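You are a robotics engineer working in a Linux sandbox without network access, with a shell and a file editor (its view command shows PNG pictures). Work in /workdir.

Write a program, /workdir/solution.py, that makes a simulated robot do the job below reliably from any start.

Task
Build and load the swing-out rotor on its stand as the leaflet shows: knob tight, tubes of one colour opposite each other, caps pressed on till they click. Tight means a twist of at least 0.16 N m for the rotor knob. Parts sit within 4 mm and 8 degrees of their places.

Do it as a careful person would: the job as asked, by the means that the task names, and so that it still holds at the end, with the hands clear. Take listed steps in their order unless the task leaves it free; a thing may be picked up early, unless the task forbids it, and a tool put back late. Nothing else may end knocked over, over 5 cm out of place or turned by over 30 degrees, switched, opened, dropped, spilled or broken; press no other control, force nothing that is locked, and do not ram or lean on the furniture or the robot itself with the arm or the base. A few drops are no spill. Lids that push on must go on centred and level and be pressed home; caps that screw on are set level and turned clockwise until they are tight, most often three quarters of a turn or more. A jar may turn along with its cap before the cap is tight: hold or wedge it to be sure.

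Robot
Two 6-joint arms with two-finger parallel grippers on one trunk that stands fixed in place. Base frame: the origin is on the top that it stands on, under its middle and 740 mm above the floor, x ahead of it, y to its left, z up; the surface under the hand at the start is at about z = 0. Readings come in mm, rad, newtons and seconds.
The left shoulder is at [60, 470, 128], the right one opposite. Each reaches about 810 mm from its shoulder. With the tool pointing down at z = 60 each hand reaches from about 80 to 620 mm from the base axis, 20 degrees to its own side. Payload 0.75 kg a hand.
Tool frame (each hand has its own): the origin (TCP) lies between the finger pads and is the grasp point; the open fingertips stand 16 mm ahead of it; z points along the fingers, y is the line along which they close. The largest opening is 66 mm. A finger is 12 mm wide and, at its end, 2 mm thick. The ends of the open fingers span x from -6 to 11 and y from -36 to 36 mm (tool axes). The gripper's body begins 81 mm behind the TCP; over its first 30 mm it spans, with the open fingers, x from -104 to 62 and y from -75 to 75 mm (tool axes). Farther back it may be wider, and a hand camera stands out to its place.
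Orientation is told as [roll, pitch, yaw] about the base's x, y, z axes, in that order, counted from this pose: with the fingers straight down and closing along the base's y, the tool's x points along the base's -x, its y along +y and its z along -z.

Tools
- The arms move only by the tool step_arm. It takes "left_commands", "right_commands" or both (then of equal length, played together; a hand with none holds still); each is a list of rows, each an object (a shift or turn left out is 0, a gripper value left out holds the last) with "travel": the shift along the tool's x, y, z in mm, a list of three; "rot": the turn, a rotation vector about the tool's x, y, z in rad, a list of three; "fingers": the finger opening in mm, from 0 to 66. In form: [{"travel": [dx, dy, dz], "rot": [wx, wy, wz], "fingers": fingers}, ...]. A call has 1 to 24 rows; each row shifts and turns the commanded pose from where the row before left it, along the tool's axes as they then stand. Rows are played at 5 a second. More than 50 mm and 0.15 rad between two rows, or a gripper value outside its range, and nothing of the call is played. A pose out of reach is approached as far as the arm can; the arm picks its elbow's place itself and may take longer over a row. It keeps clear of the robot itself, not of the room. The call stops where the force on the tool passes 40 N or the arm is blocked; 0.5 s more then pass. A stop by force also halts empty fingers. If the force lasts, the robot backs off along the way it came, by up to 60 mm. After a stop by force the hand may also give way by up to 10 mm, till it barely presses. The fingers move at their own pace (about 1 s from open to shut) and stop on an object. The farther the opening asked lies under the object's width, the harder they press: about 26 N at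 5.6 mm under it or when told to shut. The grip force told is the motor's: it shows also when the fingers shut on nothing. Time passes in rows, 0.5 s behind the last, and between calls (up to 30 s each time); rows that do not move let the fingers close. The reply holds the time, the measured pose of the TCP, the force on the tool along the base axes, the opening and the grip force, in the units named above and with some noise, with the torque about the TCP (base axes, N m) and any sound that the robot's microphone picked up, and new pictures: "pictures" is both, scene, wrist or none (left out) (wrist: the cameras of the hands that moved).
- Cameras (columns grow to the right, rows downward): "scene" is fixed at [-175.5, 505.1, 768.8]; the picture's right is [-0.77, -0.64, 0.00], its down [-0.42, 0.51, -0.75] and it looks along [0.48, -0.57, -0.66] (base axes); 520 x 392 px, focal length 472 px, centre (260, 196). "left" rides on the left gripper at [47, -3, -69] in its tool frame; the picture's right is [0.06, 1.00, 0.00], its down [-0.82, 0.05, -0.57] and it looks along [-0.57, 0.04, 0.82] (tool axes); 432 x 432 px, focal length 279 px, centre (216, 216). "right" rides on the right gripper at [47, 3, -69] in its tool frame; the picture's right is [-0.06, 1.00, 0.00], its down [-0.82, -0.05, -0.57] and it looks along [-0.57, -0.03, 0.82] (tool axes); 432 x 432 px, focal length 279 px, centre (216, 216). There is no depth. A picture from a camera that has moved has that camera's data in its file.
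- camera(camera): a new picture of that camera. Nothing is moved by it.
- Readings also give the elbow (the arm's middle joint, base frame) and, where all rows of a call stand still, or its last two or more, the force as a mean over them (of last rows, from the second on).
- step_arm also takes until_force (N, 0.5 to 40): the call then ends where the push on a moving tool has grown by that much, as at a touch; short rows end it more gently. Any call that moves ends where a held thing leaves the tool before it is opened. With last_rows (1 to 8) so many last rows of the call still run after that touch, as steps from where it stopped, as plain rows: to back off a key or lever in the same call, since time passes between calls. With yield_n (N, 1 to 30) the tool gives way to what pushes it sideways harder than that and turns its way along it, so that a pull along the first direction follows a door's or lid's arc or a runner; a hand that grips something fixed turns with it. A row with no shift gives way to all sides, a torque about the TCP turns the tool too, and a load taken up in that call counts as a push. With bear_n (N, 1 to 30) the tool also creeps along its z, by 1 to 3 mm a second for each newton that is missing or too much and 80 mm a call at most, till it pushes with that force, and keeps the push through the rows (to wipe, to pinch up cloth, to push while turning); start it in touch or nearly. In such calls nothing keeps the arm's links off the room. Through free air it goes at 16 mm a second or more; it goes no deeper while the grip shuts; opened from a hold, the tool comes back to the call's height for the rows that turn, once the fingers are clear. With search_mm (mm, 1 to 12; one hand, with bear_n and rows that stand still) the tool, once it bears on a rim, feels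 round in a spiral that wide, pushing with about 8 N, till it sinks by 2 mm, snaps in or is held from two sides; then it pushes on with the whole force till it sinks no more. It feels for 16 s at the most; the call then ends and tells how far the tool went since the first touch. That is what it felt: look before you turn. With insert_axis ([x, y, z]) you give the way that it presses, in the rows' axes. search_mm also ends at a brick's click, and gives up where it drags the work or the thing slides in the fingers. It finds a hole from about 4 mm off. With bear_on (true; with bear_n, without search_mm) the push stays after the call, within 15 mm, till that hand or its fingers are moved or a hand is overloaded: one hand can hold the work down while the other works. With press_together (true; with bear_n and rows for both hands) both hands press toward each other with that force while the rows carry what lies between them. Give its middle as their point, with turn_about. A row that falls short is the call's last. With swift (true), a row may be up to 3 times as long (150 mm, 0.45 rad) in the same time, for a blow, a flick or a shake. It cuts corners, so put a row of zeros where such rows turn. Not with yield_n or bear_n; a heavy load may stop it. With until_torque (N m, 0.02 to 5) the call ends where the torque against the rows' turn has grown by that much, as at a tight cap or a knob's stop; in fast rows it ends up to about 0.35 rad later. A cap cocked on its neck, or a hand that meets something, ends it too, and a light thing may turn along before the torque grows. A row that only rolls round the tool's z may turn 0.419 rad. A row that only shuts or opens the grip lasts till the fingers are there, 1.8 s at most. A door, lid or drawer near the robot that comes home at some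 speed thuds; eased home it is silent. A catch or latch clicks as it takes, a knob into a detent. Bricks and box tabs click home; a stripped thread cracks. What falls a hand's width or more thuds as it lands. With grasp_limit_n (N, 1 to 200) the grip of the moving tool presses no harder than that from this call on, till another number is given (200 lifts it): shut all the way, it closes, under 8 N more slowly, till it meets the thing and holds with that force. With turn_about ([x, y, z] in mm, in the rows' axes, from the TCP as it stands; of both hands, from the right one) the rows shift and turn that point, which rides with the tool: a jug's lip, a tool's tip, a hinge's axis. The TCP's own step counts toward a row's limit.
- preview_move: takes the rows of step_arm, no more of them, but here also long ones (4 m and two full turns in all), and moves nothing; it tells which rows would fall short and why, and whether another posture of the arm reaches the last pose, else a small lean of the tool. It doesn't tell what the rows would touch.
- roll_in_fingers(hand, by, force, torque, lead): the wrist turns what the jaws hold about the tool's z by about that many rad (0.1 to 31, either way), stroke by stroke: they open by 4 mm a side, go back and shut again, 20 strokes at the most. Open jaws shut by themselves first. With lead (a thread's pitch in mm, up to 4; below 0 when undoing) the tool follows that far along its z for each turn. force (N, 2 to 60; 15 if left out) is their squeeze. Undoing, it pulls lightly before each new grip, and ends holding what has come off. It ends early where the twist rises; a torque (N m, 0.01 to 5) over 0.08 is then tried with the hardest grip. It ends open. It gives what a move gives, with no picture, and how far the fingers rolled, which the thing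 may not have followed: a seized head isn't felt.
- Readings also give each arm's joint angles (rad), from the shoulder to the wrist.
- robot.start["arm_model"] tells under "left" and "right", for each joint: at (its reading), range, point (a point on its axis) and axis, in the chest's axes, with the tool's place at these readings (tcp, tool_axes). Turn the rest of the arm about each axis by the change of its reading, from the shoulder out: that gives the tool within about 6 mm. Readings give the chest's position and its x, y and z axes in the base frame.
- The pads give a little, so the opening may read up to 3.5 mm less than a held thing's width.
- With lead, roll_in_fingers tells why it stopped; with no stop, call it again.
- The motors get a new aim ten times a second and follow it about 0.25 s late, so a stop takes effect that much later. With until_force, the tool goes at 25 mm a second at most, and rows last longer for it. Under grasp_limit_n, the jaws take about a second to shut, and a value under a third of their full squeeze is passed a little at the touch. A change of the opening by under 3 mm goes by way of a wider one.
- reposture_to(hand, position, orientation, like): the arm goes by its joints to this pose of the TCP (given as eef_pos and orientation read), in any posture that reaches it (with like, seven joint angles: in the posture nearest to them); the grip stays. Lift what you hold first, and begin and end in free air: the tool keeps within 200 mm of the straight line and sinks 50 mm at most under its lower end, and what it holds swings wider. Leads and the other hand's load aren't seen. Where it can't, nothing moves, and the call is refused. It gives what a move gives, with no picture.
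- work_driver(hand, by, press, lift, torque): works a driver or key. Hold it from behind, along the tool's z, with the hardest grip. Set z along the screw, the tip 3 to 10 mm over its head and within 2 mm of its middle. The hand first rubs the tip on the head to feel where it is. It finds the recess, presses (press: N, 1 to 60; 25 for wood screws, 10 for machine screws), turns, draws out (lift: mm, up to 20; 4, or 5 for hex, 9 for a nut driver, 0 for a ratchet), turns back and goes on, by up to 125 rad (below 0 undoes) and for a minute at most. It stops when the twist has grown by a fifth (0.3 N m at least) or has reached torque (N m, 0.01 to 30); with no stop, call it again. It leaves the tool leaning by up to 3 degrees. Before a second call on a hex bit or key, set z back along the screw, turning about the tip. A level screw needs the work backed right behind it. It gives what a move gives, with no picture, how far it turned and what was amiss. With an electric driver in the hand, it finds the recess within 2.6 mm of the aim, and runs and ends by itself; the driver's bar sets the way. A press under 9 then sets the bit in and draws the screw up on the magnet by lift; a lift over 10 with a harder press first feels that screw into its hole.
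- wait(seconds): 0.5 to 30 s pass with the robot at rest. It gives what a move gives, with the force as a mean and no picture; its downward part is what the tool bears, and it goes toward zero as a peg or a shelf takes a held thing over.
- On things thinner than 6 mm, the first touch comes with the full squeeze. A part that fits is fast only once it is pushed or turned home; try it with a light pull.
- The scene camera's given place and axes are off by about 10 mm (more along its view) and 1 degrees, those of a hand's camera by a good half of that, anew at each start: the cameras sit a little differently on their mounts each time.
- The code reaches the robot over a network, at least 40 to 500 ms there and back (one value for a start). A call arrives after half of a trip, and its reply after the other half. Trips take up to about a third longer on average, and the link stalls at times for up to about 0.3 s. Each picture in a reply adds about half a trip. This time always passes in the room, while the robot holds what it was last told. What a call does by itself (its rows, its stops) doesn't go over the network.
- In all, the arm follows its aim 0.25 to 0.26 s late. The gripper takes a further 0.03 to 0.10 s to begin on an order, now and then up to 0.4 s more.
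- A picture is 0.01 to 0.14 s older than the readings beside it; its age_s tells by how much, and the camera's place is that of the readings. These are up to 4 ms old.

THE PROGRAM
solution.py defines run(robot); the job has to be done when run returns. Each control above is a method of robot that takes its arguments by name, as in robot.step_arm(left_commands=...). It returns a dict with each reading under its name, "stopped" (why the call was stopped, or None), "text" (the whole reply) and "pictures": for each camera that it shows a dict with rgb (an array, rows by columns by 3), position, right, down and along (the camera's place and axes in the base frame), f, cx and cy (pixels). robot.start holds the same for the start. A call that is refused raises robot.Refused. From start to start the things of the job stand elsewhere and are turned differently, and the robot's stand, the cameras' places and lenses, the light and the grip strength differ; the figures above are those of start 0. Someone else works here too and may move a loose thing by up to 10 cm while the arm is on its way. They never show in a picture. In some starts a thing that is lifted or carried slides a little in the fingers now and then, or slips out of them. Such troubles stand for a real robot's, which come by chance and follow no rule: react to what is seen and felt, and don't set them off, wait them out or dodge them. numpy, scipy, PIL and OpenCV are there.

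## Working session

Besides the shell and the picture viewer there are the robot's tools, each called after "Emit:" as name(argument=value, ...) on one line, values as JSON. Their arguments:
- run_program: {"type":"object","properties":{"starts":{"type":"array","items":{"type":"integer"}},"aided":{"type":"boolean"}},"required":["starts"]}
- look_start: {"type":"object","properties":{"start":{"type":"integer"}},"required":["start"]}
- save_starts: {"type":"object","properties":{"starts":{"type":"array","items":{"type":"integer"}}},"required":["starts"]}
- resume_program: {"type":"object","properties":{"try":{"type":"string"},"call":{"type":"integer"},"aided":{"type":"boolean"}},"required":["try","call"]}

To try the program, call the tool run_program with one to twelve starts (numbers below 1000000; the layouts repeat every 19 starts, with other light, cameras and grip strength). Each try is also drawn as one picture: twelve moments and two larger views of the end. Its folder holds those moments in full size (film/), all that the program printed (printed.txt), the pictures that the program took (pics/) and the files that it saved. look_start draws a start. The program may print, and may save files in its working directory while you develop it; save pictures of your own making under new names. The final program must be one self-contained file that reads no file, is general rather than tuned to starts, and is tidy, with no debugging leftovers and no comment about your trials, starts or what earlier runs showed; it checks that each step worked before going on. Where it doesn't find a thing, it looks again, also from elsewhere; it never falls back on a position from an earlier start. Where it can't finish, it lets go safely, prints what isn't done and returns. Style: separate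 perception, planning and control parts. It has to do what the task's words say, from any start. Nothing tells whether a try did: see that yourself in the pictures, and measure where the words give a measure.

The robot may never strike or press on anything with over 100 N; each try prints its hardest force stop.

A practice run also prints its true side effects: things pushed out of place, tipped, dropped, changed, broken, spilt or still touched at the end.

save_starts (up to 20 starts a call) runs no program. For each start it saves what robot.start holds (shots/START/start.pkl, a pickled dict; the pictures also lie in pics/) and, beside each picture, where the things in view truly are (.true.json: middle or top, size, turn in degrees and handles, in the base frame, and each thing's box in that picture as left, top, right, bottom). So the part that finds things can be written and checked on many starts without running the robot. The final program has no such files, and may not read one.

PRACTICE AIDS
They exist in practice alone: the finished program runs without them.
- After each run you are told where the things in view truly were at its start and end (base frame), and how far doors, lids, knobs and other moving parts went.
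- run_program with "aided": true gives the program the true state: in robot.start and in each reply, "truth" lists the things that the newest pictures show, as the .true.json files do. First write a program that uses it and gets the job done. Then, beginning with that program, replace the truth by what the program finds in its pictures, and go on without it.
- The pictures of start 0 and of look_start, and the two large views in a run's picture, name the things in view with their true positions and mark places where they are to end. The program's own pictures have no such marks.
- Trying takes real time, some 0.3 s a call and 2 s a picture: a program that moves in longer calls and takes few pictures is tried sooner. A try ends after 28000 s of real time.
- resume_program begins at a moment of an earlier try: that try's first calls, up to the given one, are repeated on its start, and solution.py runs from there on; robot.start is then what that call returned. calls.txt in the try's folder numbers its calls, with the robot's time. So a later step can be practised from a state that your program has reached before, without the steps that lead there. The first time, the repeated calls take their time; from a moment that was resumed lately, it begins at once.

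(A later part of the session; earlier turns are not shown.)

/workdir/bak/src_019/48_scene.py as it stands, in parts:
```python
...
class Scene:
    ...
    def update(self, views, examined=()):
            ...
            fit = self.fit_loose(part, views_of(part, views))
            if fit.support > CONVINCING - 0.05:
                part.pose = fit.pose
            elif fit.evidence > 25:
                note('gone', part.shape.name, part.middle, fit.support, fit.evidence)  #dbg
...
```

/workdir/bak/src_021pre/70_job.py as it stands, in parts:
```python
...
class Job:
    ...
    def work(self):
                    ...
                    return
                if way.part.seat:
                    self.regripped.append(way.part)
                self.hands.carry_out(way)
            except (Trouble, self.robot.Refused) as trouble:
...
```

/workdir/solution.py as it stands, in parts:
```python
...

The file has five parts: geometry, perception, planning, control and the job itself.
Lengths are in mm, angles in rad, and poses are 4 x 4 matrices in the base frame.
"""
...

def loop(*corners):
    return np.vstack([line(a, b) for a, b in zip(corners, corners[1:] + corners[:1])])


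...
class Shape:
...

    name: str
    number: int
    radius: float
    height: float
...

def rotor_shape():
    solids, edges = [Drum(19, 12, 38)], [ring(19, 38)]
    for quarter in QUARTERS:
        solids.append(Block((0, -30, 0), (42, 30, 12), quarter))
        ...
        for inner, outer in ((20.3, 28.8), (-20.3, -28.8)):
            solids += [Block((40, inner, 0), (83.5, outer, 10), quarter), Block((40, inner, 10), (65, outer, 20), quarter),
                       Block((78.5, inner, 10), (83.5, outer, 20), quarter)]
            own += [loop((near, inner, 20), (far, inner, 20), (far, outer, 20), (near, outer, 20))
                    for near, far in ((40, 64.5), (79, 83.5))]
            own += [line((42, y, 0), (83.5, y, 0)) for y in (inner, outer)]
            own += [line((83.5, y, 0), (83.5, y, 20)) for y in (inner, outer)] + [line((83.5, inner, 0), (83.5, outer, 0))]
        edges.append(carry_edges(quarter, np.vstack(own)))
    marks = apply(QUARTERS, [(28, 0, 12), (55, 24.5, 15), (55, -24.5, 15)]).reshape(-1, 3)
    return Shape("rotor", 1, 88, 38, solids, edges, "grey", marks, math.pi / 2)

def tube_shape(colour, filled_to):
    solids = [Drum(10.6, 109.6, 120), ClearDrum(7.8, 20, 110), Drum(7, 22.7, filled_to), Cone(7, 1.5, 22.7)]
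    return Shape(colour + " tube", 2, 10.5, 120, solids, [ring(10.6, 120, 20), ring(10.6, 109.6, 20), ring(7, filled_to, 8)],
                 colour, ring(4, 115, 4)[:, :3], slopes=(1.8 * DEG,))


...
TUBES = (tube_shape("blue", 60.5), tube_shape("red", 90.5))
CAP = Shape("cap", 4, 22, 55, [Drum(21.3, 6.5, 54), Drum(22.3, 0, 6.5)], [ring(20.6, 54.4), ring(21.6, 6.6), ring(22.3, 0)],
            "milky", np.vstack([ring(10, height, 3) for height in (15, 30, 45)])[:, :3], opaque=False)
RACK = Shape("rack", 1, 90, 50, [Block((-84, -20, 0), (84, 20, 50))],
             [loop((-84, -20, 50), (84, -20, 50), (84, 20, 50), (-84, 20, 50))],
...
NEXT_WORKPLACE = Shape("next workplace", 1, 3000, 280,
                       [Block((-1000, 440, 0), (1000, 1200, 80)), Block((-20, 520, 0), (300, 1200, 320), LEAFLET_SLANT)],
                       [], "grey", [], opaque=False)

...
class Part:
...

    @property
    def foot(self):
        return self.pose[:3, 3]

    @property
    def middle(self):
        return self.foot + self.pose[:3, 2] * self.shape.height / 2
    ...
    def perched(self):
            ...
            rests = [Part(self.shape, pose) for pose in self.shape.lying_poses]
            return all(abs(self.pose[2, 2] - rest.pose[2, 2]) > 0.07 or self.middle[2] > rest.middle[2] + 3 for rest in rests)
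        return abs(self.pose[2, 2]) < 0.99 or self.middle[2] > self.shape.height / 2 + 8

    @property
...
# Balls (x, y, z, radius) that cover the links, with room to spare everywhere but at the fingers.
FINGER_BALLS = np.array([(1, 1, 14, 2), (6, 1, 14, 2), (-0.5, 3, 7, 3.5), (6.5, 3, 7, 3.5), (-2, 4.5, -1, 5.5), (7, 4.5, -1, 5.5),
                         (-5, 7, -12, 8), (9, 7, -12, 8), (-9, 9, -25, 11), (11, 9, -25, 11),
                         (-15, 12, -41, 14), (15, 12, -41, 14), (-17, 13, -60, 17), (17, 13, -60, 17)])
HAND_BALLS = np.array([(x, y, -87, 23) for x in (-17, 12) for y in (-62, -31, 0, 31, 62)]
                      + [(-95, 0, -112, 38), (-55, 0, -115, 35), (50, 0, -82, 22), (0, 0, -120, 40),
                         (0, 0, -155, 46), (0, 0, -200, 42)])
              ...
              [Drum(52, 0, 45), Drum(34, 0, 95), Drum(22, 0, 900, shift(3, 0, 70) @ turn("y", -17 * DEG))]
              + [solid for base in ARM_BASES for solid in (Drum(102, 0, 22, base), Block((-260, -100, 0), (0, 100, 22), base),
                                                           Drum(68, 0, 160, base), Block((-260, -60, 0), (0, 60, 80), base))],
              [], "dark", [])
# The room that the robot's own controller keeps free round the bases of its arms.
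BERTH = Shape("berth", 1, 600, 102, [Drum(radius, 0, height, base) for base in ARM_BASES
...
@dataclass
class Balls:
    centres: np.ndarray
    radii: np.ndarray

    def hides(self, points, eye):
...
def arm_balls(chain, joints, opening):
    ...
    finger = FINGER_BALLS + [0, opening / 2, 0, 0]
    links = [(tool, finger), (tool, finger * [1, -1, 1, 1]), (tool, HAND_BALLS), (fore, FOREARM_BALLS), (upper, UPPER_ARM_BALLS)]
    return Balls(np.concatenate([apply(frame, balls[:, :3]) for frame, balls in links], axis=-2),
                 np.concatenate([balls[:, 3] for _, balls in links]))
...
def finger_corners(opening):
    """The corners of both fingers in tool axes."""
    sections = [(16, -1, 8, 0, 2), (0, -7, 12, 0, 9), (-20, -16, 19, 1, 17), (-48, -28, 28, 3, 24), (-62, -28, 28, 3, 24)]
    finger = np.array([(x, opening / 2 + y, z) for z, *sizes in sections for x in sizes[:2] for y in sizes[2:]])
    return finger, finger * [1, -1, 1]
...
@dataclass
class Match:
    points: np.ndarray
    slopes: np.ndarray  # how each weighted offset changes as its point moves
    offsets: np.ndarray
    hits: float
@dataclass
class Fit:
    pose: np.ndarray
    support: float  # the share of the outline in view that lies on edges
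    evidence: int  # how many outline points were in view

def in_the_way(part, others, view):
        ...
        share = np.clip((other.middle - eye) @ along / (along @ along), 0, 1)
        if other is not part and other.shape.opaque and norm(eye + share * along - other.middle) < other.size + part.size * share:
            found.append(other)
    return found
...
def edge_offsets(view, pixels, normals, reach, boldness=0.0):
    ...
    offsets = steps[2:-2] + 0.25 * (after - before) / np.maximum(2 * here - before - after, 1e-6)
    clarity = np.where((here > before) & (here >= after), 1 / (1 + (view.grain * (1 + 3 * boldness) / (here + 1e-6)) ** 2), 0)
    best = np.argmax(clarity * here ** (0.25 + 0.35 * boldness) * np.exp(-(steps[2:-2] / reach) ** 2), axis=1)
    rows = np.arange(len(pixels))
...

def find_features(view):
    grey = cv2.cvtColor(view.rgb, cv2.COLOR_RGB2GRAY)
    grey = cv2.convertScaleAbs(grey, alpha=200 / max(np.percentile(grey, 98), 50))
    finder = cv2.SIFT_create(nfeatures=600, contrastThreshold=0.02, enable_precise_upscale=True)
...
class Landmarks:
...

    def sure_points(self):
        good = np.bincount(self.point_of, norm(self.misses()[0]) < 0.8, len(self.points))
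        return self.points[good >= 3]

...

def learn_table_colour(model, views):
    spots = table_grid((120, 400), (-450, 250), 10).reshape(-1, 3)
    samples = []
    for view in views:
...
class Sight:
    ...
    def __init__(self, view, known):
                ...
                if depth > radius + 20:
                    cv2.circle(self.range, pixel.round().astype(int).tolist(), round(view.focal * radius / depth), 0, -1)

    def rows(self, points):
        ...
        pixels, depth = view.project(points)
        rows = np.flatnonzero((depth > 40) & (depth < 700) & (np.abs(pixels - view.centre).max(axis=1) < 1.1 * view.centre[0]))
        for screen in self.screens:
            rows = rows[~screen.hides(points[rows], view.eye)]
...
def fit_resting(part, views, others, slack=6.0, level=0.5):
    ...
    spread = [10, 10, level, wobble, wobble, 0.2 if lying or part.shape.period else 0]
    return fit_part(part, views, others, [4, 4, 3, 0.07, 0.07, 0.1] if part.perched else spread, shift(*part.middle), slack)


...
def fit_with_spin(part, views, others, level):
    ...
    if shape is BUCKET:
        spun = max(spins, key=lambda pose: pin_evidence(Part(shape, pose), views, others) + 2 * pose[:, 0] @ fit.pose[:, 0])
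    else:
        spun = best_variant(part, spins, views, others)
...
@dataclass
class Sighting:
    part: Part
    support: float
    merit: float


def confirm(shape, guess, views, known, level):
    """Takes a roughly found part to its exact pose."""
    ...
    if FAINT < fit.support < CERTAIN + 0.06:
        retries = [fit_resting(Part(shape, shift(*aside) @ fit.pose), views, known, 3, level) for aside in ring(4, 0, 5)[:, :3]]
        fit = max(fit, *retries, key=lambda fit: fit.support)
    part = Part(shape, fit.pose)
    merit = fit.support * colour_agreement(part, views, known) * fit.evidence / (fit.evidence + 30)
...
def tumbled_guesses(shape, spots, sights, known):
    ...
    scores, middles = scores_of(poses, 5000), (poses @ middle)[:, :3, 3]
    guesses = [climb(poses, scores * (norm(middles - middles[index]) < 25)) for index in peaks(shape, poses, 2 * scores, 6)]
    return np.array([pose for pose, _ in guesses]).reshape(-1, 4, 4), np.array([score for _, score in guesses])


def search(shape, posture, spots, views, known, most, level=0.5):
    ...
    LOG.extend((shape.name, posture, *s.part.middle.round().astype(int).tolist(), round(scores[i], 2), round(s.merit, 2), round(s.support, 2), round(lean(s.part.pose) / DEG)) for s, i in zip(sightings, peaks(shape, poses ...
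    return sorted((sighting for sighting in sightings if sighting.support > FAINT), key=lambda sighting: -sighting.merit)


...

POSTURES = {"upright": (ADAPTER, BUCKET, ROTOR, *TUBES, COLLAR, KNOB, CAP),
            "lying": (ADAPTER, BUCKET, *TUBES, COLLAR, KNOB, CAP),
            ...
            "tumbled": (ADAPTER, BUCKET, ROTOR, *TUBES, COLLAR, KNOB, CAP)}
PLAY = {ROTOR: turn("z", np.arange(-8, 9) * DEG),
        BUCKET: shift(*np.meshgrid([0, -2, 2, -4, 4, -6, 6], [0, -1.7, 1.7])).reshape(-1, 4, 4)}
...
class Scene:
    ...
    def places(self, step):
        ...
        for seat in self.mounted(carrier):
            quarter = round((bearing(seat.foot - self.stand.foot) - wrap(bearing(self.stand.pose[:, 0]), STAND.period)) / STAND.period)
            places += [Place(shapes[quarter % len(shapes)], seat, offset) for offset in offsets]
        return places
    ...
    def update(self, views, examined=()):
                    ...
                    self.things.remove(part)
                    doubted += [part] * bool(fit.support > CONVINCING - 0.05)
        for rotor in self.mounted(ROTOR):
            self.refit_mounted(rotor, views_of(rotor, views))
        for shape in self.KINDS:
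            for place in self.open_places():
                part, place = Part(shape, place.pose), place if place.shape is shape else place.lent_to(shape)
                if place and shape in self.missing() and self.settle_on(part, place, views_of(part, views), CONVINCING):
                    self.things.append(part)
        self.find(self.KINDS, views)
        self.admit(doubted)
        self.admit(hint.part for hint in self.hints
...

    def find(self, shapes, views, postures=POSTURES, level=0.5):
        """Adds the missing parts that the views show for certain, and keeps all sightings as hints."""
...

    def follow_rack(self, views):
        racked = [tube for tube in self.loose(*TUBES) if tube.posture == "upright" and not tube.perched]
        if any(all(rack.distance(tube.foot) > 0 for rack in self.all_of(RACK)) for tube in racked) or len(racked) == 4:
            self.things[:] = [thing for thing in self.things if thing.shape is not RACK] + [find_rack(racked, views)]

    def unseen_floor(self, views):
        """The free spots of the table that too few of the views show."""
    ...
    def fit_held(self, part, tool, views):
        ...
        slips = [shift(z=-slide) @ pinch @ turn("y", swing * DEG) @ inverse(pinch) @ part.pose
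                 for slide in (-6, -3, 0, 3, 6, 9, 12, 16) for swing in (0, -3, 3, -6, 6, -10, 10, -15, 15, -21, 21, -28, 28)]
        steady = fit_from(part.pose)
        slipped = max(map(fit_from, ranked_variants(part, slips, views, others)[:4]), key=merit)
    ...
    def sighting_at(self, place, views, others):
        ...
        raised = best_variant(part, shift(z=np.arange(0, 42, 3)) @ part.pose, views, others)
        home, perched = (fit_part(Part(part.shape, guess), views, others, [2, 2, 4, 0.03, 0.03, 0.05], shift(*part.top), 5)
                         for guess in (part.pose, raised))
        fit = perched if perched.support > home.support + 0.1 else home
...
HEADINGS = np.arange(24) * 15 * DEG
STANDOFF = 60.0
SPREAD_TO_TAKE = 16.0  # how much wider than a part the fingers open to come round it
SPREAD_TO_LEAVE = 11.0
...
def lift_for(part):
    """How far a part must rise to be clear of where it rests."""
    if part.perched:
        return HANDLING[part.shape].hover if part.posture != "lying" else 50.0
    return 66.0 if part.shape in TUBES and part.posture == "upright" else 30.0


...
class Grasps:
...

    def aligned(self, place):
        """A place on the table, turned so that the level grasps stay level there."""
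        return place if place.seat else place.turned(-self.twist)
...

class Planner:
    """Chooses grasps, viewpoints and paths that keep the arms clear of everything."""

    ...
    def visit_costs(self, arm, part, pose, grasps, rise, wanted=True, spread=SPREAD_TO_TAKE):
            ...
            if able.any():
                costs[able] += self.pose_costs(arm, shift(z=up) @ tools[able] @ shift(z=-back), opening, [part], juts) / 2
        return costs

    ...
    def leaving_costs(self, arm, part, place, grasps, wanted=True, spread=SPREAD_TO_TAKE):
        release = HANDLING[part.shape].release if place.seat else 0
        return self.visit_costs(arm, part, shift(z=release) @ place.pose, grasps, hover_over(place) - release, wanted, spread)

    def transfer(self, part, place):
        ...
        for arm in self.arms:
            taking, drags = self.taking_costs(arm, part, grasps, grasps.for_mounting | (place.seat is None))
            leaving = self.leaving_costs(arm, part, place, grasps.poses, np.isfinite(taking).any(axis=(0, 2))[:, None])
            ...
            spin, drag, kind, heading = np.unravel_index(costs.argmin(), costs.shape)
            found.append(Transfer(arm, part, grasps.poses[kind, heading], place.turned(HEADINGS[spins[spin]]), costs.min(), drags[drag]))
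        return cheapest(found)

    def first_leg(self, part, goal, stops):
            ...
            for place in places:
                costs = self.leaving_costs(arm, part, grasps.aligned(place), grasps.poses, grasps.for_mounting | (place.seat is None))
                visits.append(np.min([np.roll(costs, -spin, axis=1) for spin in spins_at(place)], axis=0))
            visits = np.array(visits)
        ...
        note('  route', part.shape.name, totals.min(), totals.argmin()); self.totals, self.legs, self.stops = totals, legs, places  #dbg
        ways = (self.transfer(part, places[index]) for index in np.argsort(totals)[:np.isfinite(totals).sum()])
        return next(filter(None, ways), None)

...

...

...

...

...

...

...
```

```bash
cd /workdir && cat > /tmp/t1.py <<'E'
exec(open('/workdir/dev/ed.py').read())
sub('00','''The file has five parts: geometry, perception, planning, control and the job itself.
''','''The hand cameras survey the table, which calibrates the arms and finds the parts. Each part is
then measured again just before it is gripped, once more in the fingers, and after it is let go.
Whenever a step goes wrong, the table is surveyed anew and the work goes on from what is seen.

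The file has five parts: geometry, perception, planning, control and the job itself.
''')
sub('20','''            solids += [Block((40, inner, 0), (83.5, outer, 10), quarter), Block((40, inner, 10), (65, outer, 20), quarter),
                       Block((78.5, inner, 10), (83.5, outer, 20), quarter)]
''','''            solids += [Block((40, inner, 0), (83.5, outer, 10), quarter),
                       Block((40, inner, 10), (65, outer, 20), quarter),
                       Block((78.5, inner, 10), (83.5, outer, 20), quarter)]
''','''            own += [line((83.5, y, 0), (83.5, y, 20)) for y in (inner, outer)] + [line((83.5, inner, 0), (83.5, outer, 0))]
''','''            own += [line((83.5, y, 0), (83.5, y, 20)) for y in (inner, outer)]
            own.append(line((83.5, inner, 0), (83.5, outer, 0)))
''','''    return Shape(colour + " tube", 2, 10.5, 120, solids, [ring(10.6, 120, 20), ring(10.6, 109.6, 20), ring(7, filled_to, 8)],
                 colour, ring(4, 115, 4)[:, :3], slopes=(1.8 * DEG,))
''','''    edges = [ring(10.6, 120, 20), ring(10.6, 109.6, 20), ring(7, filled_to, 8)]
    return Shape(colour + " tube", 2, 10.5, 120, solids, edges, colour, ring(4, 115, 4)[:, :3], slopes=(1.8 * DEG,))
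''','''Drum(22.3, 0, 6.5)], [ring(20.6, 54.4), ring(21.6, 6.6), ring(22.3, 0)],
''','''Drum(22.3, 0, 6.5)],
            [ring(20.6, 54.4), ring(21.6, 6.6), ring(22.3, 0)],
''','''[Block((-1000, 440, 0), (1000, 1200, 80)), Block((-20''','''[Block((-1000, 440, 0), (1000, 1200, 80)),
                        Block((-20''',
'''            return all(abs(self.pose[2, 2] - rest.pose[2, 2]) > 0.07 or self.middle[2] > rest.middle[2] + 3 for rest in rests)
''','''            return all(abs(self.pose[2, 2] - rest.pose[2, 2]) > 0.07 or self.middle[2] > rest.middle[2] + 3
                       for rest in rests)
''','''    name: str
    number: int
''','''    name: str
    number: int  # how many of them there are
''','''def rotor_shape():
''','''def rotor_shape():
    """A hub on a plate with four forks, whose notches take the buckets' pins."""
''','''def tube_shape(colour, filled_to):
''','''def tube_shape(colour, filled_to):
    """A clear tube, of which only the coloured lid and the filling show."""
''','''def loop(*corners):
''','''def loop(*corners):
    """Points and tangents of a closed polygon."""
''')
between('25','FINGER_BALLS = ','HAND_BALLS','''FINGER_BALLS = np.array([(1, 1, 14, 2), (6, 1, 14, 2), (-0.5, 3, 7, 3.5), (6.5, 3, 7, 3.5),
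                         (-2, 4.5, -1, 5.5), (7, 4.5, -1, 5.5), (-5, 7, -12, 8), (9, 7, -12, 8),
                         (-9, 9, -25, 11), (11, 9, -25, 11), (-15, 12, -41, 14), (15, 12, -41, 14),
                         (-17, 13, -60, 17), (17, 13, -60, 17)])
''')
sub('25','''              + [solid for base in ARM_BASES for solid in (Drum(102, 0, 22, base), Block((-260, -100, 0), (0, 100, 22), base),
                                                           Drum(68, 0, 160, base), Block((-260, -60, 0), (0, 60, 80), base))],
''','''              + [solid for base in ARM_BASES
                 for solid in (Drum(102, 0, 22, base), Block((-260, -100, 0), (0, 100, 22), base),
                               Drum(68, 0, 160, base), Block((-260, -60, 0), (0, 60, 80), base))],
''','''(tool, HAND_BALLS), (fore, FOREARM''','''(tool, HAND_BALLS),
             (fore, FOREARM''','''class Balls:
''','''class Balls:
    """A body made of balls."""

''')
sub('30','''(-20, -16, 19, 1, 17), (-48''','''(-20, -16, 19, 1, 17),
                (-48''')
sub('35','''class Match:
''','''class Match:
    """A part's outline paired with the edges of one picture."""

''','''class Fit:
''','''class Fit:
    """A part's pose, and how well the pictures bear it out."""

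''','''        if other is not part and other.shape.opaque and norm(eye + share * along - other.middle) < other.size + part.size * share:
''','''        near = norm(eye + share * along - other.middle) < other.size + part.size * share
        if near and other is not part and other.shape.opaque:
''','''    clarity = np.where((here > before) & (here >= after), 1 / (1 + (view.grain * (1 + 3 * boldness) / (here + 1e-6)) ** 2), 0)
''','''    noise = view.grain * (1 + 3 * boldness)
    clarity = np.where((here > before) & (here >= after), 1 / (1 + (noise / (here + 1e-6)) ** 2), 0)
''')
sub('40','''def find_features(view):
''','''def find_features(view):
    """The pixels and codes of a picture's SIFT features."""
''','''    def sure_points(self):
''','''    def sure_points(self):
        """The points about which at least three pictures agree."""
''')
sub('45','''                    cv2.circle(self.range, pixel.round().astype(int).tolist(), round(view.focal * radius / depth), 0, -1)
''','''                    centre = pixel.round().astype(int).tolist()
                    cv2.circle(self.range, centre, round(view.focal * radius / depth), 0, -1)
''','''        rows = np.flatnonzero((depth > 40) & (depth < 700) & (np.abs(pixels - view.centre).max(axis=1) < 1.1 * view.centre[0]))
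''','''        framed = np.abs(pixels - view.centre).max(axis=1) < 1.1 * view.centre[0]
        rows = np.flatnonzero(framed & (depth > 40) & (depth < 700))
''','''    return fit_part(part, views, others, [4, 4, 3, 0.07, 0.07, 0.1] if part.perched else spread, shift(*part.middle), slack)
''','''    if part.perched:
        spread = [4, 4, 3, 0.07, 0.07, 0.1]
    return fit_part(part, views, others, spread, shift(*part.middle), slack)
''','''        spun = max(spins, key=lambda pose: pin_evidence(Part(shape, pose), views, others) + 2 * pose[:, 0] @ fit.pose[:, 0])
''','''        merits = [pin_evidence(Part(shape, pose), views, others) + 2 * pose[:, 0] @ fit.pose[:, 0] for pose in spins]
        spun = spins[np.argmax(merits)]
''','''3, level) for aside in ring(4, 0, 5)[:, :3]]
''','''3, level)
                   for aside in ring(4, 0, 5)[:, :3]]
''','''< 25)) for index in peaks(shape, poses, 2 * scores, 6)]
''','''< 25))
               for index in peaks(shape, poses, 2 * scores, 6)]
''','''    return sorted((sighting for sighting in sightings if sighting.support > FAINT), key=lambda sighting: -sighting.merit)
''','''    sightings.sort(key=lambda sighting: -sighting.merit)
    return [sighting for sighting in sightings if sighting.support > FAINT]
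''','''class Sighting:
    part: Part
    support: float
    merit: float
''','''class Sighting:
    """A part that may be there."""

    part: Part
    support: float  # by its outline alone
    merit: float  # by its outline and its colour
''','''def learn_table_colour(model, views):
''','''def learn_table_colour(model, views):
    """Notes how the table looks to one camera, so that colours can be told in any light."""
''')
sub('48','''            quarter = round((bearing(seat.foot - self.stand.foot) - wrap(bearing(self.stand.pose[:, 0]), STAND.period)) / STAND.period)
''','''            front = wrap(bearing(self.stand.pose[:, 0]), STAND.period)
            quarter = round((bearing(seat.foot - self.stand.foot) - front) / STAND.period)
''','''                 for slide in (-6, -3, 0, 3, 6, 9, 12, 16) for swing''','''                 for slide in (-6, -3, 0, 3, 6, 9, 12, 16)
                 for swing''','''        home, perched = (fit_part(Part(part.shape, guess), views, others, [2, 2, 4, 0.03, 0.03, 0.05], shift(*part.top), 5)
''','''        spread = [2, 2, 4, 0.03, 0.03, 0.05]
        home, perched = (fit_part(Part(part.shape, guess), views, others, spread, shift(*part.top), 5)
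''','''                    doubted += [part] * bool(fit.support > CONVINCING - 0.05)
''','''                    if fit.support > CONVINCING - 0.05:
                        doubted.append(part)
''','''        for shape in self.KINDS:
            for place in self.open_places():
                part, place = Part(shape, place.pose), place if place.shape is shape else place.lent_to(shape)
                if place and shape in self.missing() and self.settle_on(part, place, views_of(part, views), CONVINCING):
                    self.things.append(part)
        self.find(self.KINDS, views)
''','''        self.find_in_places(views)
        self.find(self.KINDS, views)
''','''    def find(self, shapes''','''    def find_in_places(self, views):
        """Adds the missing parts that have fallen into open places of the assembly."""
        for shape in self.KINDS:
            for place in self.open_places():
                part, place = Part(shape, place.pose), place if place.shape is shape else place.lent_to(shape)
                if place and shape in self.missing() and self.settle_on(part, place, views_of(part, views), CONVINCING):
                    self.things.append(part)

    def find(self, shapes''','''POSTURES = {''','''# The postures in which each kind of part is looked for.
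POSTURES = {''','''PLAY = {''','''# How mounted parts can move on their seats.
PLAY = {''','''    def follow_rack(self, views):
        racked = [tube for tube in self.loose(*TUBES) if tube.posture == "upright" and not tube.perched]
        if any(all(rack.distance(tube.foot) > 0 for rack in self.all_of(RACK)) for tube in racked) or len(racked) == 4:
''','''    def follow_rack(self, views):
        """Finds the rack anew while it is full, or when a standing tube shows that it has been moved."""
        racked = [tube for tube in self.loose(*TUBES) if tube.posture == "upright" and not tube.perched]
        strays = [tube for tube in racked if all(rack.distance(tube.foot) > 0 for rack in self.all_of(RACK))]
        if strays or len(racked) == len(RACK_HOLES):
''')
sub('50','''                costs[able] += self.pose_costs(arm, shift(z=up) @ tools[able] @ shift(z=-back), opening, [part], juts) / 2
''','''                poses = shift(z=up) @ tools[able] @ shift(z=-back)
                costs[able] += self.pose_costs(arm, poses, opening, [part], juts) / 2
''','''        release = HANDLING[part.shape].release if place.seat else 0
        return self.visit_costs(arm, part, shift(z=release) @ place.pose, grasps, hover_over(place) - release, wanted, spread)
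''','''        """The costs of leaving a part at a place, by grasp."""
        release = HANDLING[part.shape].release if place.seat else 0
        pose, rise = shift(z=release) @ place.pose, hover_over(place) - release
        return self.visit_costs(arm, part, pose, grasps, rise, wanted, spread)
''','''            found.append(Transfer(arm, part, grasps.poses[kind, heading], place.turned(HEADINGS[spins[spin]]), costs.min(), drags[drag]))
''','''            goal = place.turned(HEADINGS[spins[spin]])
            found.append(Transfer(arm, part, grasps.poses[kind, heading], goal, costs.min(), drags[drag]))
''','''                costs = self.leaving_costs(arm, part, grasps.aligned(place), grasps.poses, grasps.for_mounting | (place.seat is None))
''','''                costs = self.leaving_costs(arm, part, grasps.aligned(place), grasps.poses, grasps.suited_to(place))
''','''self.taking_costs(arm, part, grasps, grasps.for_mounting | (place.seat is None))''','''self.taking_costs(arm, part, grasps, grasps.suited_to(place))''',
'''    def aligned(self, place):
''','''    def suited_to(self, place):
        """Which kinds of grasp will do for a place; on the table all do."""
        return self.for_mounting | (place.seat is None)

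    def aligned(self, place):
''','''        costs += np.abs(wrap(spins))
        return replace(way, grasp=grasp, place=way.place.turned(spins[costs.argmin()])) if np.isfinite(costs).any() else None
''','''        if np.isinf(costs).all():
            return None
        return replace(way, grasp=grasp, place=way.place.turned(spins[np.argmin(costs + np.abs(wrap(spins)))]))
''','''        room = np.min([thing.distance(floor + [0, 0, 8]) - 110 * (thing in shunned) for thing in self.things if thing is not part], axis=0)
''','''        room = np.min([thing.distance(floor + 8 * UP) - 110 * (thing in shunned)
                       for thing in self.scene.others(part)], axis=0)
''','''        shoulders = sorted((arm.model.chain.shoulder[:2, 3] for arm in self.arms), key=lambda point: norm(point - axis[:2]))
''','''        shoulders = sorted((arm.shoulder[:2] for arm in self.arms), key=lambda point: norm(point - axis[:2]))
''','''            poses += [spot @ turn("z", heading) @ level for index, spot in enumerate(self.free_spots(part, part.size, 12, shunned))
''','''            poses += [spot @ turn("z", heading) @ level
                      for index, spot in enumerate(self.free_spots(part, part.size, 12, shunned))
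''','''        return next(filter(None, (self.transfer(part, place) for place in self.resting_places(part, shunned)[:40])), None)
''','''        return first_of(self.transfer(part, place) for place in self.resting_places(part, shunned)[:40])
''','''        ways = (self.transfer(part, places[index]) for index in np.argsort(totals)[:np.isfinite(totals).sum()])
        return next(filter(None, ways), None)
''','''        return first_of(self.transfer(part, places[index]) for index in np.argsort(totals)[:np.isfinite(totals).sum()])
''','''class Planner:
''','''def first_of(ways):
    """The first of those ways that can be taken, or None."""
    return next(filter(None, ways), None)


class Planner:
''','''        costs = (closing @ part.pose[:3, 2] / 0.3) ** 2 + (closing[:, 2] / 0.5) ** 2 + (aside / 8) ** 2 + (short / 6) ** 2
''','''        costs = norm(np.column_stack([closing @ part.pose[:3, 2] / 0.3, closing[:, 2] / 0.5, aside / 8, short / 6])) ** 2
'''.replace('''norm(np.column_stack([closing @ part.pose[:3, 2] / 0.3, closing[:, 2] / 0.5, aside / 8, short / 6])) ** 2
''','''(closing @ part.pose[:3, 2] / 0.3) ** 2 + (closing[:, 2] / 0.5) ** 2
        costs += (aside / 8) ** 2 + (short / 6) ** 2
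        opening = HANDLING[part.shape].width + SPREAD_TO_TAKE
'''),'''tools @ shift(z=-back), HANDLING[part.shape].width + SPREAD_TO_TAKE, [part]) / 2''','''tools @ shift(z=-back), opening, [part]) / 2''',
'''        shape = places[0].shape
        if shape is ROTOR:
            room, margin = [Block((0, -40, 0), (91, 40, 200), self.scene.stand.pose @ quarter) for quarter in QUARTERS], 14
''','''        shape, stand = places[0].shape, self.scene.stand
        if shape is ROTOR:
            room, margin = [Block((0, -40, 0), (91, 40, 200), stand.pose @ quarter) for quarter in QUARTERS], 14
''','''way.arm.model.chain.shoulder[:3, 3]))''','''way.arm.shoulder))''','''[arm.model.chain.shoulder[:3, 3] for arm in self.arms]''','''[arm.shoulder for arm in self.arms]''',
'''        for way in filter(None, itertools.chain(clearing, relays, farthest_first, making_room, tugs)):
            if isinstance(way, Tug) or way.place.seat is None:
                self.removed.append(way.part)
            return way
        raise NoWay(f"the {plan[0][0].shape.name} cannot be taken to its place" if plan else f"no {places[0].shape.name} was found")
''','''        way = first_of(itertools.chain(clearing, relays, farthest_first, making_room, tugs))
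        if way is None:
            raise NoWay(f"the {plan[0][0].shape.name} cannot be taken to its place" if plan
                        else f"no {places[0].shape.name} was found")
        if isinstance(way, Tug) or way.place.seat is None:
            self.removed.append(way.part)
        return way
''','''        choices = self.viewpoints(self.partner(arm), targets, 220, 35 * DEG, busy, [way.part, self.scene.stand], [own_eye], busy[:1])
''','''        choices = self.viewpoints(self.partner(arm), targets, 220, 35 * DEG, busy,
                                  ignore=[way.part, self.scene.stand], earlier=[own_eye], screens=busy[:1])
''','''            for node in sorted(self.waypoints(arm, ends, count, margin, extra), key=lambda node: length(start, node, goal)):
''','''            nodes = self.waypoints(arm, ends, count, margin, extra)
            for node in sorted(nodes, key=lambda node: length(start, node, goal)):
''','''                from_start += [node] * bool(entered)
                to_goal += [node] * bool(left)
''','''                if entered or left:
                    (from_start if entered else to_goal).append(node)
''','''        direct = ends[0] + shares * (ends[1] - ends[0])
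        postures = arm.model.chain.solve(shift(*aside, self.chance.uniform(0, 200, count)) @ arm.model.chain.tool(direct))
''','''        direct = arm.model.chain.tool(ends[0] + shares * (ends[1] - ends[0]))
        postures = arm.model.chain.solve(shift(*aside, self.chance.uniform(0, 200, count)) @ direct)
''','''        costs = 4 * np.abs(np.log(away / distance)) + ((steepness - elevation) / (25 * DEG)) ** 2 + 0.3 * postures[:, 3] ** 2
        costs += norm(''','''        costs = 4 * np.abs(np.log(away / distance)) + ((steepness - elevation) / (25 * DEG)) ** 2
        costs += 0.3 * postures[:, 3] ** 2 + norm(''','''STANDOFF = 60.0
''','''STANDOFF = 60.0  # how far behind a grasp the hand begins its straight approach
''')
sub('60','''        self.send(np.linspace(self.command, self._command_for(self.joints) + self.SOFTNESS * torques, 4)[[1, 2, 3, 3, 3]])
''','''        goal = self._command_for(self.joints) + self.SOFTNESS * torques
        self.send([*np.linspace(self.command, goal, 4)[1:], goal, goal])
''','''    @property
    def balls(self):''','''    @property
    def shoulder(self):
        return self.model.chain.shoulder[:3, 3]

    @property
    def balls(self):''','''    def _step(self, rows, **options):
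''','''    def _step(self, rows, **options):
        """Plays rows, and raises if the arm was stopped by force or has lost its load."""
''','''    def grips(self, shape):
''','''    def grips(self, shape):
        """Whether the fingers stand as far apart as they do on such a part."""
''','''    def learn(self, chain, joints, way, lag, travel):
''','''    def learn(self, chain, joints, way, lag, travel):
        """One Kalman step for each joint that has moved clearly one way."""
''','''    def _causes(chain, joints, way):
''','''    def _causes(chain, joints, way):
        """For each joint, the quantities that its terms are multiplied by."""
''')
between('65','SURVEY = {','PARKING','''SURVEY = {
    "left": [(330, 260, 270, 0, 0, -30), (370, 200, 240, 0, 0, -90), (330, 190, 270, -45, 5, -110),
             (380, 130, 260, 0, 0, -175), (270, 310, 280, 0, 0, -120), (200, 220, 270, 0, 0, -175),
             (220, 190, 280, 0, 0, -50), (200, 90, 270, 0, 0, 10), (330, 70, 250, 0, 0, 50),
             (350, 60, 230, -55, 25, 50), (310, 80, 260, 0, -10, -20), (330, 60, 230, -70, 25, 0),
             (240, 30, 270, -70, 5, -40), (280, -60, 240, -65, 30, 100), (260, 100, 220, 0, 25, -30)],
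    "right": [(370, -420, 270, 0, 0, 0), (380, -390, 240, 0, 0, -55), (350, -370, 270, 0, -14, -115),
              (470, -450, 260, 0, 0, -150), (390, -410, 230, 10, 15, 10), (380, -300, 280, 0, -3, 75),
              (380, -240, 270, 30, 8, 120), (300, -220, 280, 45, -8, 135), (200, -170, 270, 0, 0, 200),
              (360, -170, 240, 0, 0, 90), (330, -190, 270, 45, -12, 0), (350, -170, 220, 90, 22, -80),
              (330, -160, 270, 0, 0, -40), (280, -110, 270, 60, 0, -160), (190, -130, 280, 70, -8, -165),
              (90, -150, 270, 0, 0, -80), (220, -150, 270, 0, 0, 20), (260, -30, 230, 60, 25, -75),
              (280, -20, 260, 65, 15, 50), (340, -40, 230, 50, 20, -110)],
}
''')
sub('65','''            choices = [(cost, arm, joints) for arm in self.arms for cost, joints in self.planner.viewpoints(
                arm, points, distance, elevation, [self.planner.partner(arm).balls], ignore, [view.eye for view in views])[:1]]
            if choices:
''','''            choices, earlier = [], [view.eye for view in views]
            for arm in self.arms:
                busy = [self.planner.partner(arm).balls]
                best = self.planner.viewpoints(arm, points, distance, elevation, busy, ignore, earlier)[:1]
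                choices += [(cost, arm, joints) for cost, joints in best]
            if choices:
''','''        for other in self.scene.vanished(views):
            raise Trouble(f"a {other.shape.name} has been moved")
''','''        vanished = self.scene.vanished(views)
        if vanished:
            raise Trouble(f"a {vanished[0].shape.name} has been moved")
''','''    def travel(self, arm, joints, insist=True):
''','''    def travel(self, arm, joints, insist=True):
        """Takes an arm to a posture along a clear path; if need be, the other arm makes way."""
''','''    def grasp(self, way):
''','''    def grasp(self, way):
        """Grips the part of a transfer, and checks that it is between the fingers."""
''','''    def put_down(self, way):
''','''    def put_down(self, way):
        """Sets the held part on the table, and checks that it stays there."""
''','''    def insert(self, way):
''','''    def insert(self, way):
        """Brings the held part into its place; returns the transfer as it was carried out."""
''','''                    return self.put_down(way)
''','''                    self.put_down(way)
                    return
''','''        return self.finish_mounting(way)
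''','''        self.finish_mounting(way)
''','''        while self.carry_to(way.arm, shift(z=-10) @ way.part.pose, free=False)[2] < 5:
            pass
''','''        self.lower(way.arm, way.part.pose, np.arange(-10, -way.part.middle[2] - 20, -10))
''')
sub('70','''        for way in filter(None, map(self.second_grip, scene.unfastened())):
            return way
''','''        way = first_of(map(self.second_grip, scene.unfastened()))
        if way:
            return way
''','''        counts = [(shape.number - len(self.scene.mounted(shape)), shape) for shapes, _, _ in LEAFLET_STEPS for shape in shapes]
        return ([f"{count} x {shape.name} not in place" for count, shape in counts if count]
''','''        lacking = {shape: shape.number - len(self.scene.mounted(shape)) for step in LEAFLET_STEPS for shape in step[0]}
        return ([f"{count} x {shape.name} not in place" for shape, count in lacking.items() if count]
''','''                    self.regripped += [way.part] * bool(way.part.seat)
''','''                    if way.part.seat:
                        self.regripped.append(way.part)
''')
E
python /tmp/t1.py && ./build.sh final && awk 'length>120' solution.py; cp solution.py /tmp/final_a.py; ./build.sh; cat dev/lib.py; cat dev/dryplan.py
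```

```text
2751 solution.py
    poses = np.array([shift(*feet[0]) @ turn("z", angle * DEG) @ shift(*-hole) for angle in range(0, 180, 2) for hole in RACK_HOLES])
2854 solution.py
import sys,glob,pickle,time,os
os.chdir('/workdir');sys.path[:0]=['dev','.','exp']
from log import readlog;from mont import mont
for f in sorted(glob.glob('src/*.py')): exec(compile(open(f).read(),f,'exec'))
np.set_printoptions(suppress=True,linewidth=200,precision=2)
def survey(st,cal=True):
    L=readlog(f'00[78]_start{st}');start=L[0][2]
    M={s:ArmModel(start,s) for s in SIDES}
    V=[View(M[s],e[2]) for e in L[1:] for s in e[2]['pictures']]
    T={}
    for e in L:
        for t in e[2].get('truth') or []: T[(t['name'],tuple(t['centre']))]=t
    f=f'exp/c{st}.pkl';P=None
    if cal and os.path.exists(f):
        E,J,P=pickle.load(open(f,'rb'))
        for s in SIDES:M[s].set_errors(E[s])
        for v,j in zip(V,J):v.jitter=j;v.place()
    elif cal:
        lm=Landmarks(V);calibrate(list(M.values()),V,[lm],(20,10,5,3,2,1,1,.7,.5,.5,.5));P=lm.sure_points();pickle.dump(({s:M[s].errors for s in SIDES},[v.jitter for v in V],P),open(f,'wb'))
    for m in M.values(): learn_table_colour(m,V)
    return M,V,P,list(T.values())
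NAME={'rotor':ROTOR,'brass collar':COLLAR,'rotor knob':KNOB,'rotor bucket':BUCKET,'tube adapter':ADAPTER,'red sample tube':TUBES[1],'blue sample tube':TUBES[0],'bucket cap':CAP}
def true_parts(T): return [Part(NAME[t['name']],shift(*t['centre'][:2],t['foot_top_z'][0])@turn('z',t['yaw']*DEG)) for t in T if t['tilt']<10]
def crop(v,parts,others=(),c=None,half=None,size=240,gam=.7,rot=False):
    p=parts[0];uv,d=v.project(p.middle if c is None else np.array(c,float));h=(half or p.size*1.15)*v.focal/d;k=size/2/h
    A=np.array([[k,0,size/2-k*uv[0]],[0,k,size/2-k*uv[1]]])
    im=cv2.warpAffine(v.rgb,A,(size,size),flags=cv2.INTER_CUBIC);im=(255*(im/255.)**gam).astype(np.uint8)
    for p,col in zip(parts,[(255,0,0),(0,255,0),(255,0,255),(0,255,255)]*9):
        for q in visible_outline(p.shape,p.pose,v,in_the_way(p,others,v))[1]: cv2.circle(im,tuple(np.round((A@np.r_[q,1])*16).astype(int).tolist()),12,col,-1,cv2.LINE_AA,4)
    return im[::-1,::-1].copy()
def full(v,parts,others=(),k=1.5,gam=.7):
    im=cv2.resize(v.rgb,None,fx=k,fy=k,interpolation=cv2.INTER_CUBIC);im=(255*(im/255.)**gam).astype(np.uint8)
    for p,col in zip(parts,[(255,0,0),(0,255,0),(255,0,255),(0,255,255)]*9):
        for q in visible_outline(p.shape,p.pose,v,in_the_way(p,others,v))[1]: cv2.circle(im,tuple(np.round(((q+.5)*k-.5)*16).astype(int).tolist()),12,col,-1,cv2.LINE_AA,4)
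    return im[::-1,::-1].copy()
def show(ims,cols,f='v/m.jpg'): mont(ims,f,cols,1)
SH={s.name:s for s in (STAND,ROTOR,COLLAR,KNOB,BUCKET,ADAPTER,CAP,RACK,LEAFLET,WALL,TRUNK)+TUBES}
class Fake:
    def __init__(s,st): s.start=pickle.load(open(f'shots/{st}/start.pkl','rb'))
def world(st):
    E,J,K=pickle.load(open(f'exp/k{st}.pkl','rb'));r=Fake(st);A=[Arm(r,s) for s in SIDES]
    for a in A: a.model.set_errors(E[a.side])
    return A,[Part(SH[n],p) for n,p in K]+[Part(TRUNK,np.eye(4))]
U6=np.array([1,1,1,1/DEG,1/DEG,1/DEG])
def note(*a): print(*a)
def snap(*a): pass
def state(run,n=None,L=None):
    L=L or readlog(run);f=open(glob.glob(f'runs/{run}')[0]+'/state.pkl','rb');S={}
    try:
        while n is None or S.get('n')!=n: S.update(pickle.load(f))
    except EOFError: pass
    S['start']=L[0][2];s=open('dev/shim.py').read();exec(s[s.index('def _restore'):s.index('_T0=_time')],globals())
    class R: start=dict(L[S['n']][2])
    j=_restore(R(),S);j.L=L;j.n=S['n'];return j
def views_at(j,*calls): return [View(a.model,j.L[c][2]) for c in calls for a in j.arms if a.side in j.L[c][2]['pictures']]
import re
def events(run,what,kind='held'):
    """(call, k) of each such note while a part matching `what` is handled"""
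    cur='';out=[];k=0
    for l in open(f'runs/{run}/printed.txt'):
        m=re.match(r'\[(\d+) \d+s\] +(\S+) (.*)',l)
        if not m: continue
        if m.group(2)=='TAKE': cur=m.group(3);k=0
        elif m.group(2)==kind and re.match(what,cur): out.append((int(m.group(1)),k));k+=1
    return out
def hitcrop(v,p,others,size=380,c=None,half=None):
    uv,d=v.project(p.middle if c is None else np.array(c,float));h=min((half or p.size*1.15)*v.focal/d,216);uv=np.clip(uv,h,432-h);k=size/2/h
    A=np.array([[k,0,size/2-k*uv[0]],[0,k,size/2-k*uv[1]]]);im=cv2.warpAffine(v.rgb,A,(size,size),flags=cv2.INTER_CUBIC);im=(255*(im/255.)**.7).astype(np.uint8)
    pts,px,nr=visible_outline(p.shape,p.pose,v,in_the_way(p,others,v))
    if len(pts):
        sc=v.focal/np.median(norm(pts-v.eye));o,cl=edge_offsets(v,px,nr,1.5+.5*sc);g=cl*np.exp(-(o/(.9+.3*sc))**2)
        for q,w in zip(px,g): cv2.circle(im,tuple(np.round((A@np.r_[q,1])*16).astype(int).tolist()),22,(0,255,0) if w>.6 else (255,255,0) if w>.3 else (255,0,255),-1,cv2.LINE_AA,4)
    return im[::-1,::-1].copy()
def views_between(j,lo,hi):
    V=[]
    for e in j.L[lo:hi+1]:
        if e[2]['pictures']:
            for a in j.arms: a._read(e[2])
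            for a in j.arms:
                if a.side in e[2]['pictures']: v=View(a.model,e[2]);v.screens=[j.planner.partner(a).balls];V.append(v)
    return V
def plog(k=0.3): print(*[str(e).replace('np.float64','') for e in LOG if e[7]>k],sep='\n');LOG.clear()
exec(open('/workdir/dev/lib.py').read())
import re
def note(*a): pass
def first_stock(run):
    for l in open(glob.glob(f'runs/{run}')[0]+'/printed.txt'):
        m=re.match(r'\[(\d+) \d+s\] STOCK',l)
        if m: return int(m.group(1))
def dry(run):
    j=state(run,first_stock(run));P=j.planner;out=[];T=time.time();k=0
    while k<40:
        try: ws=[P.next_transfer(j.scene.open_places())] if j.scene.open_places() else []
        except Exception as e: out.append(repr(e));break
        if not ws: break
        for w in ws:
            k+=1;a=w.arm;h=P.partner(a);q=P.lookout(w);n=[]
            def go(arm,q):
                try: P.path(arm,q)
                except NoWay: n.append('X')
                arm.joints=q
            go(h,q if q is not None else h.model.chain.solve(station_pose(*PARKING[h.side])));S=a.model.chain.solve
            go(a,S(w.part.pose@w.grasp@shift(z=-60)));a.joints=S(shift(z=lift_for(w.part))@w.part.pose@w.grasp);a.load=w.part;a.hold=inverse(w.grasp);a.opening=HANDLING[w.part.shape].width
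            go(a,S(shift(z=w.hover)@w.goal@w.grasp));a.load=None;a.opening=66;a.joints=S(w.goal@w.grasp@shift(z=-60));w.part.pose=w.goal;w.part.seat=None if w.place.stopover else w.place.seat;w.part.fastened=True
            out.append(f"{w.part.shape.name[:2]}{'' if w.place.seat else '*'}{'' if not w.place.stopover else '>'}{a.side[0].upper()}{w.cost:.0f}{''.join(n)}{'!' if q is None else ''}")
    print(run,int(run.split('start')[1])%19,j.scene.stand.foot[:2].round(),' '.join(out),f'{time.time()-T:.0f}s',flush=True)
if __name__=='__main__':
    from multiprocessing import Pool
    runs=[os.path.basename(d) for p in sys.argv[1:] for d in sorted(glob.glob('runs/'+p))]
    Pool(2,maxtasksperchild=1).map(dry,[r for r in runs if first_stock(r)],1)
```

```bash
cd /workdir && cat > /tmp/t2.py <<'E'
exec(open('/workdir/dev/ed.py').read())
sub('45','''@ shift(*-hole) for angle in range''','''@ shift(*-hole)
                      for angle in range''')
between('70','    def work(self):','    def undone','''    def perform(self, way):
        if isinstance(way, Tug):
            self.hands.tug(way)
            self.stock_known = False
        else:
            if way.part.seat:
                self.regripped.append(way.part)
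            self.hands.carry_out(way)

    def learn_from(self, trouble, way):
        """Drops what a trouble has put in doubt, and makes the next attempt a different one."""
        print("Trouble:", trouble)
        self.troubles += 1
        self.stock_known = isinstance(trouble, Outdated)
        if way and not way.part.fastened and (isinstance(trouble, Slip) or way.part.seat):
            self.scene.things.remove(way.part)
        if way and not isinstance(trouble, (Slip, Outdated)):
            self.planner.mishaps[way.arm] += way.tools

    def work(self):
        """Goes on until nothing is left to do, or too much has gone wrong."""
        for _ in range(self.MOST_STEPS):
            way = None
            try:
                if not self.stock_known:
                    self.hands.stand_clear()
                    self.take_stock()
                way = self.next_transfer()
                if way is None:
                    return
                self.perform(way)
            except (Trouble, self.robot.Refused) as trouble:
                self.learn_from(trouble, way)
                if self.troubles > self.MOST_TROUBLES:
                    return

''')
sub('70','''        self.askew = []
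''','''        self.askew = []  # mounted parts that the last inspection showed out of place
        self.stock_known = False
        self.troubles = 0
''','''            scene.update(views, examined)
''','''            scene.update(views, examined)
        self.stock_known = True
''')
between('70','def run(robot):',None,'''def run(robot):
    job = Job(robot)
    try:
        job.work()
    except Exception as error:  # whatever it is, the hands must still let go and stand clear
        print("Stopped by an error:", repr(error))
        print('CRASH',' < '.join(f'{f.name}:{f.lineno}' for f in __import__('traceback').extract_tb(error.__traceback__)[::-1]))  #dbg
    with suppress(Trouble, robot.Refused):
        job.hands.stand_clear()
    undone = job.undone()
    print("Not done: " + "; ".join(undone) if undone else "The rotor is built and loaded.")
''')
E
python /tmp/t2.py && ./build.sh && W=170 dev/p.sh 022_start89 130 147; W=170 dev/p.sh 022_start84 160 200 | grep -v others
```

```text
2868 solution.py
130 held (0.6 -0.4 1.2 0.1 3.8 -0.0) 0.91 40 28.80
131 moved 16.00 (-1.3 0.1 -0.2 0.1 0.0 -0.1) F [5.6, -1.5, -2.6]
132 moved -1.50 (-0.1 1.1 1.6 -0.0 -0.1 -0.1) F [-0.7, -0.5, 9.3]
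137 PUT (-0.1 1.0 0.0 -0.0 -0.0 0.0) 0.93
137 TAKE rotor (424.3 32.6 19.3) lean 0 right tilt 20 cost 1.95 to (397.5 -190.2 76.4)
141 refit (0.0 -0.3 -0.0 -0.0 0.0 -0.0) 0.83 203
144 at grasp (1.2 0.6 -0.2 0.1 -0.0 -0.3)
145 closed 9.80 32.10 (4.1 0.6 1.4 0.5 -0.1 -0.7)
Trouble: the fingers missed the rotor
160 seat stand (0.0 -0.1 -0.0 -0.0 -0.0 0.0) 0.83 82
160 SETTLE rotor (-0.2 -0.2 -0.2) 0.07 0.86 476
160 TAKE collar (422.3 235.2 5.9) lean 0 left tilt 20 cost 2.24 to (298.6 -88.3 114.1)
164 refit (0.4 0.3 -0.0 -0.0 -0.0 -0.0) 0.90 60
167 at grasp (-0.7 0.1 0.2 -0.1 0.2 -0.1)
168 closed 30.90 29.70 (-0.0 0.6 0.2 0.1 -0.1 -0.1)
173 held (-0.3 0.2 -0.6 -0.4 0.5 0.3) 0.89 92 30.80
173 seat rotor (0.2 0.4 -0.2 0.0 0.0 0.0) 0.84 392
174 moved 145.90 (0.5 -0.6 2.8 -0.3 -0.1 0.3) F [3.2, -8.4, 0.4]
175 moved 137.90 (0.1 -0.2 0.3 -0.0 0.0 0.3) F [4.6, -14.8, 2.0]
176 moved 129.90 (0.4 -0.8 4.5 -0.1 -0.2 -0.2) F [3.4, -8.6, 1.4]
177 moved 122.90 (0.5 -1.1 9.5 -0.6 -0.2 -0.3) F [3.7, -9.3, 5.6]
177 BLOCKED
178 moved 153.90 (0.9 -0.1 -3.0 0.4 0.0 0.1) F [-4.5, 10.4, -4.6]
181 held (0.0 0.1 -0.0 -0.2 0.1 0.2) 0.88 91 30.80
181 seat rotor (-0.1 -0.2 -0.1 0.0 0.0 0.1) 0.85 392
182 moved 145.80 (-0.1 -1.1 1.4 -0.0 0.0 -0.2) F [6.3, -13.0, 1.8]
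183 moved 137.80 (0.8 -0.7 1.0 -0.2 -0.3 -0.1) F [4.9, -12.7, 2.1]
184 moved 129.80 (0.3 -0.6 3.0 -0.2 -0.2 -0.2) F [4.9, -11.0, 1.3]
185 moved 122.80 (0.6 0.8 4.7 -0.6 -0.2 -0.2) F [4.2, -9.4, 1.1]
186 moved 113.80 (0.7 0.3 0.8 0.0 -0.1 0.0) F [0.8, -0.7, 6.2]
188 held (-0.2 0.0 0.5 0.0 0.2 -0.0) 0.81 48 30.80
193 seat rotor (-0.3 -0.0 0.1 -0.0 -0.0 0.1) 0.78 408
193 SETTLE collar (0.4 -0.1 0.1) 0.33 0.80 81
193 TAKE knob (37.4 -87.5 13.5) lean 0 right tilt 0 cost 1.36 to (298.9 -88.3 125.9)
198 refit (-0.5 0.1 0.1 -0.0 0.0 -0.0) 0.90 45
```

```bash
cd /workdir && OMP_NUM_THREADS=1 timeout 550 python dev/dryplan.py '022_start8[3-6]'
```

```text
022_start84 8 [299. -88.] bu*R1 ca*R1! co*L2! roR2 coL2 knR1 buR2 buR2 buR1 buR1 adR1 adR1 adR1 adR1 reL2 blR2 blR2 reR2 caR2 caR1 caR1 caR1 55s
022_start83 7 [339. -90.] ad*R1! bu*R1 kn*R1! co*L2 roL3 coR2 knR1 buR2 buR2 buR1 buR1 adR1 adR1 adR1 adR1 re>L2 reR1 blL2 reL2 blR2 caR2 caR1 caR1 caR1 58s
022_start85 9 [ 400. -141.] bu*R1 bu*R1 kn*R1 roR3 coR2 knR1 buR2 buR2 buR1 buR2 adR4 adR1 adR1 adR1 blR1 reR2 reR1 blR1 caR1 caR1 caR1 caR1 47s
022_start86 10 [394. -89.] bu*R1 bu*R1 roL3 coR2 knR1 buR2 buR2 buR1 buR1 adR2 adR2 adR1 adR1 reL2 blR2 blR2 reR3 caR2 caR1 caR1 caR1 55s
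```

```bash
cd /workdir && grep -a STOCK runs/022_start89/printed.txt | grep -o "('rotor'[^)]*)" ; cat >> dev/shoves.py <<'E'
_roll=Arm.roll
def _roll2(s,angle,*a,**k):
    r=_roll(s,angle,*a,**k)
    if angle>0 and (angle<0.05 or not r):
        p=_JOB.planner.partner(s);p.look()
        note('KNOB',s.twist,s.joints[5]/DEG,[(t['name'],t['yaw'],t['centre'][2]) for t in p.reply.get('truth') or [] if t['name'] in('rotor','rotor knob','brass collar') or 'stand' in t['name']])
    return r
Arm.roll=_roll2
E
./build.sh dev/shoves.py
```

```text
('rotor', 424, 33, 19, 0)
('rotor', 417, 80, 20, 0)
2927 solution.py
```

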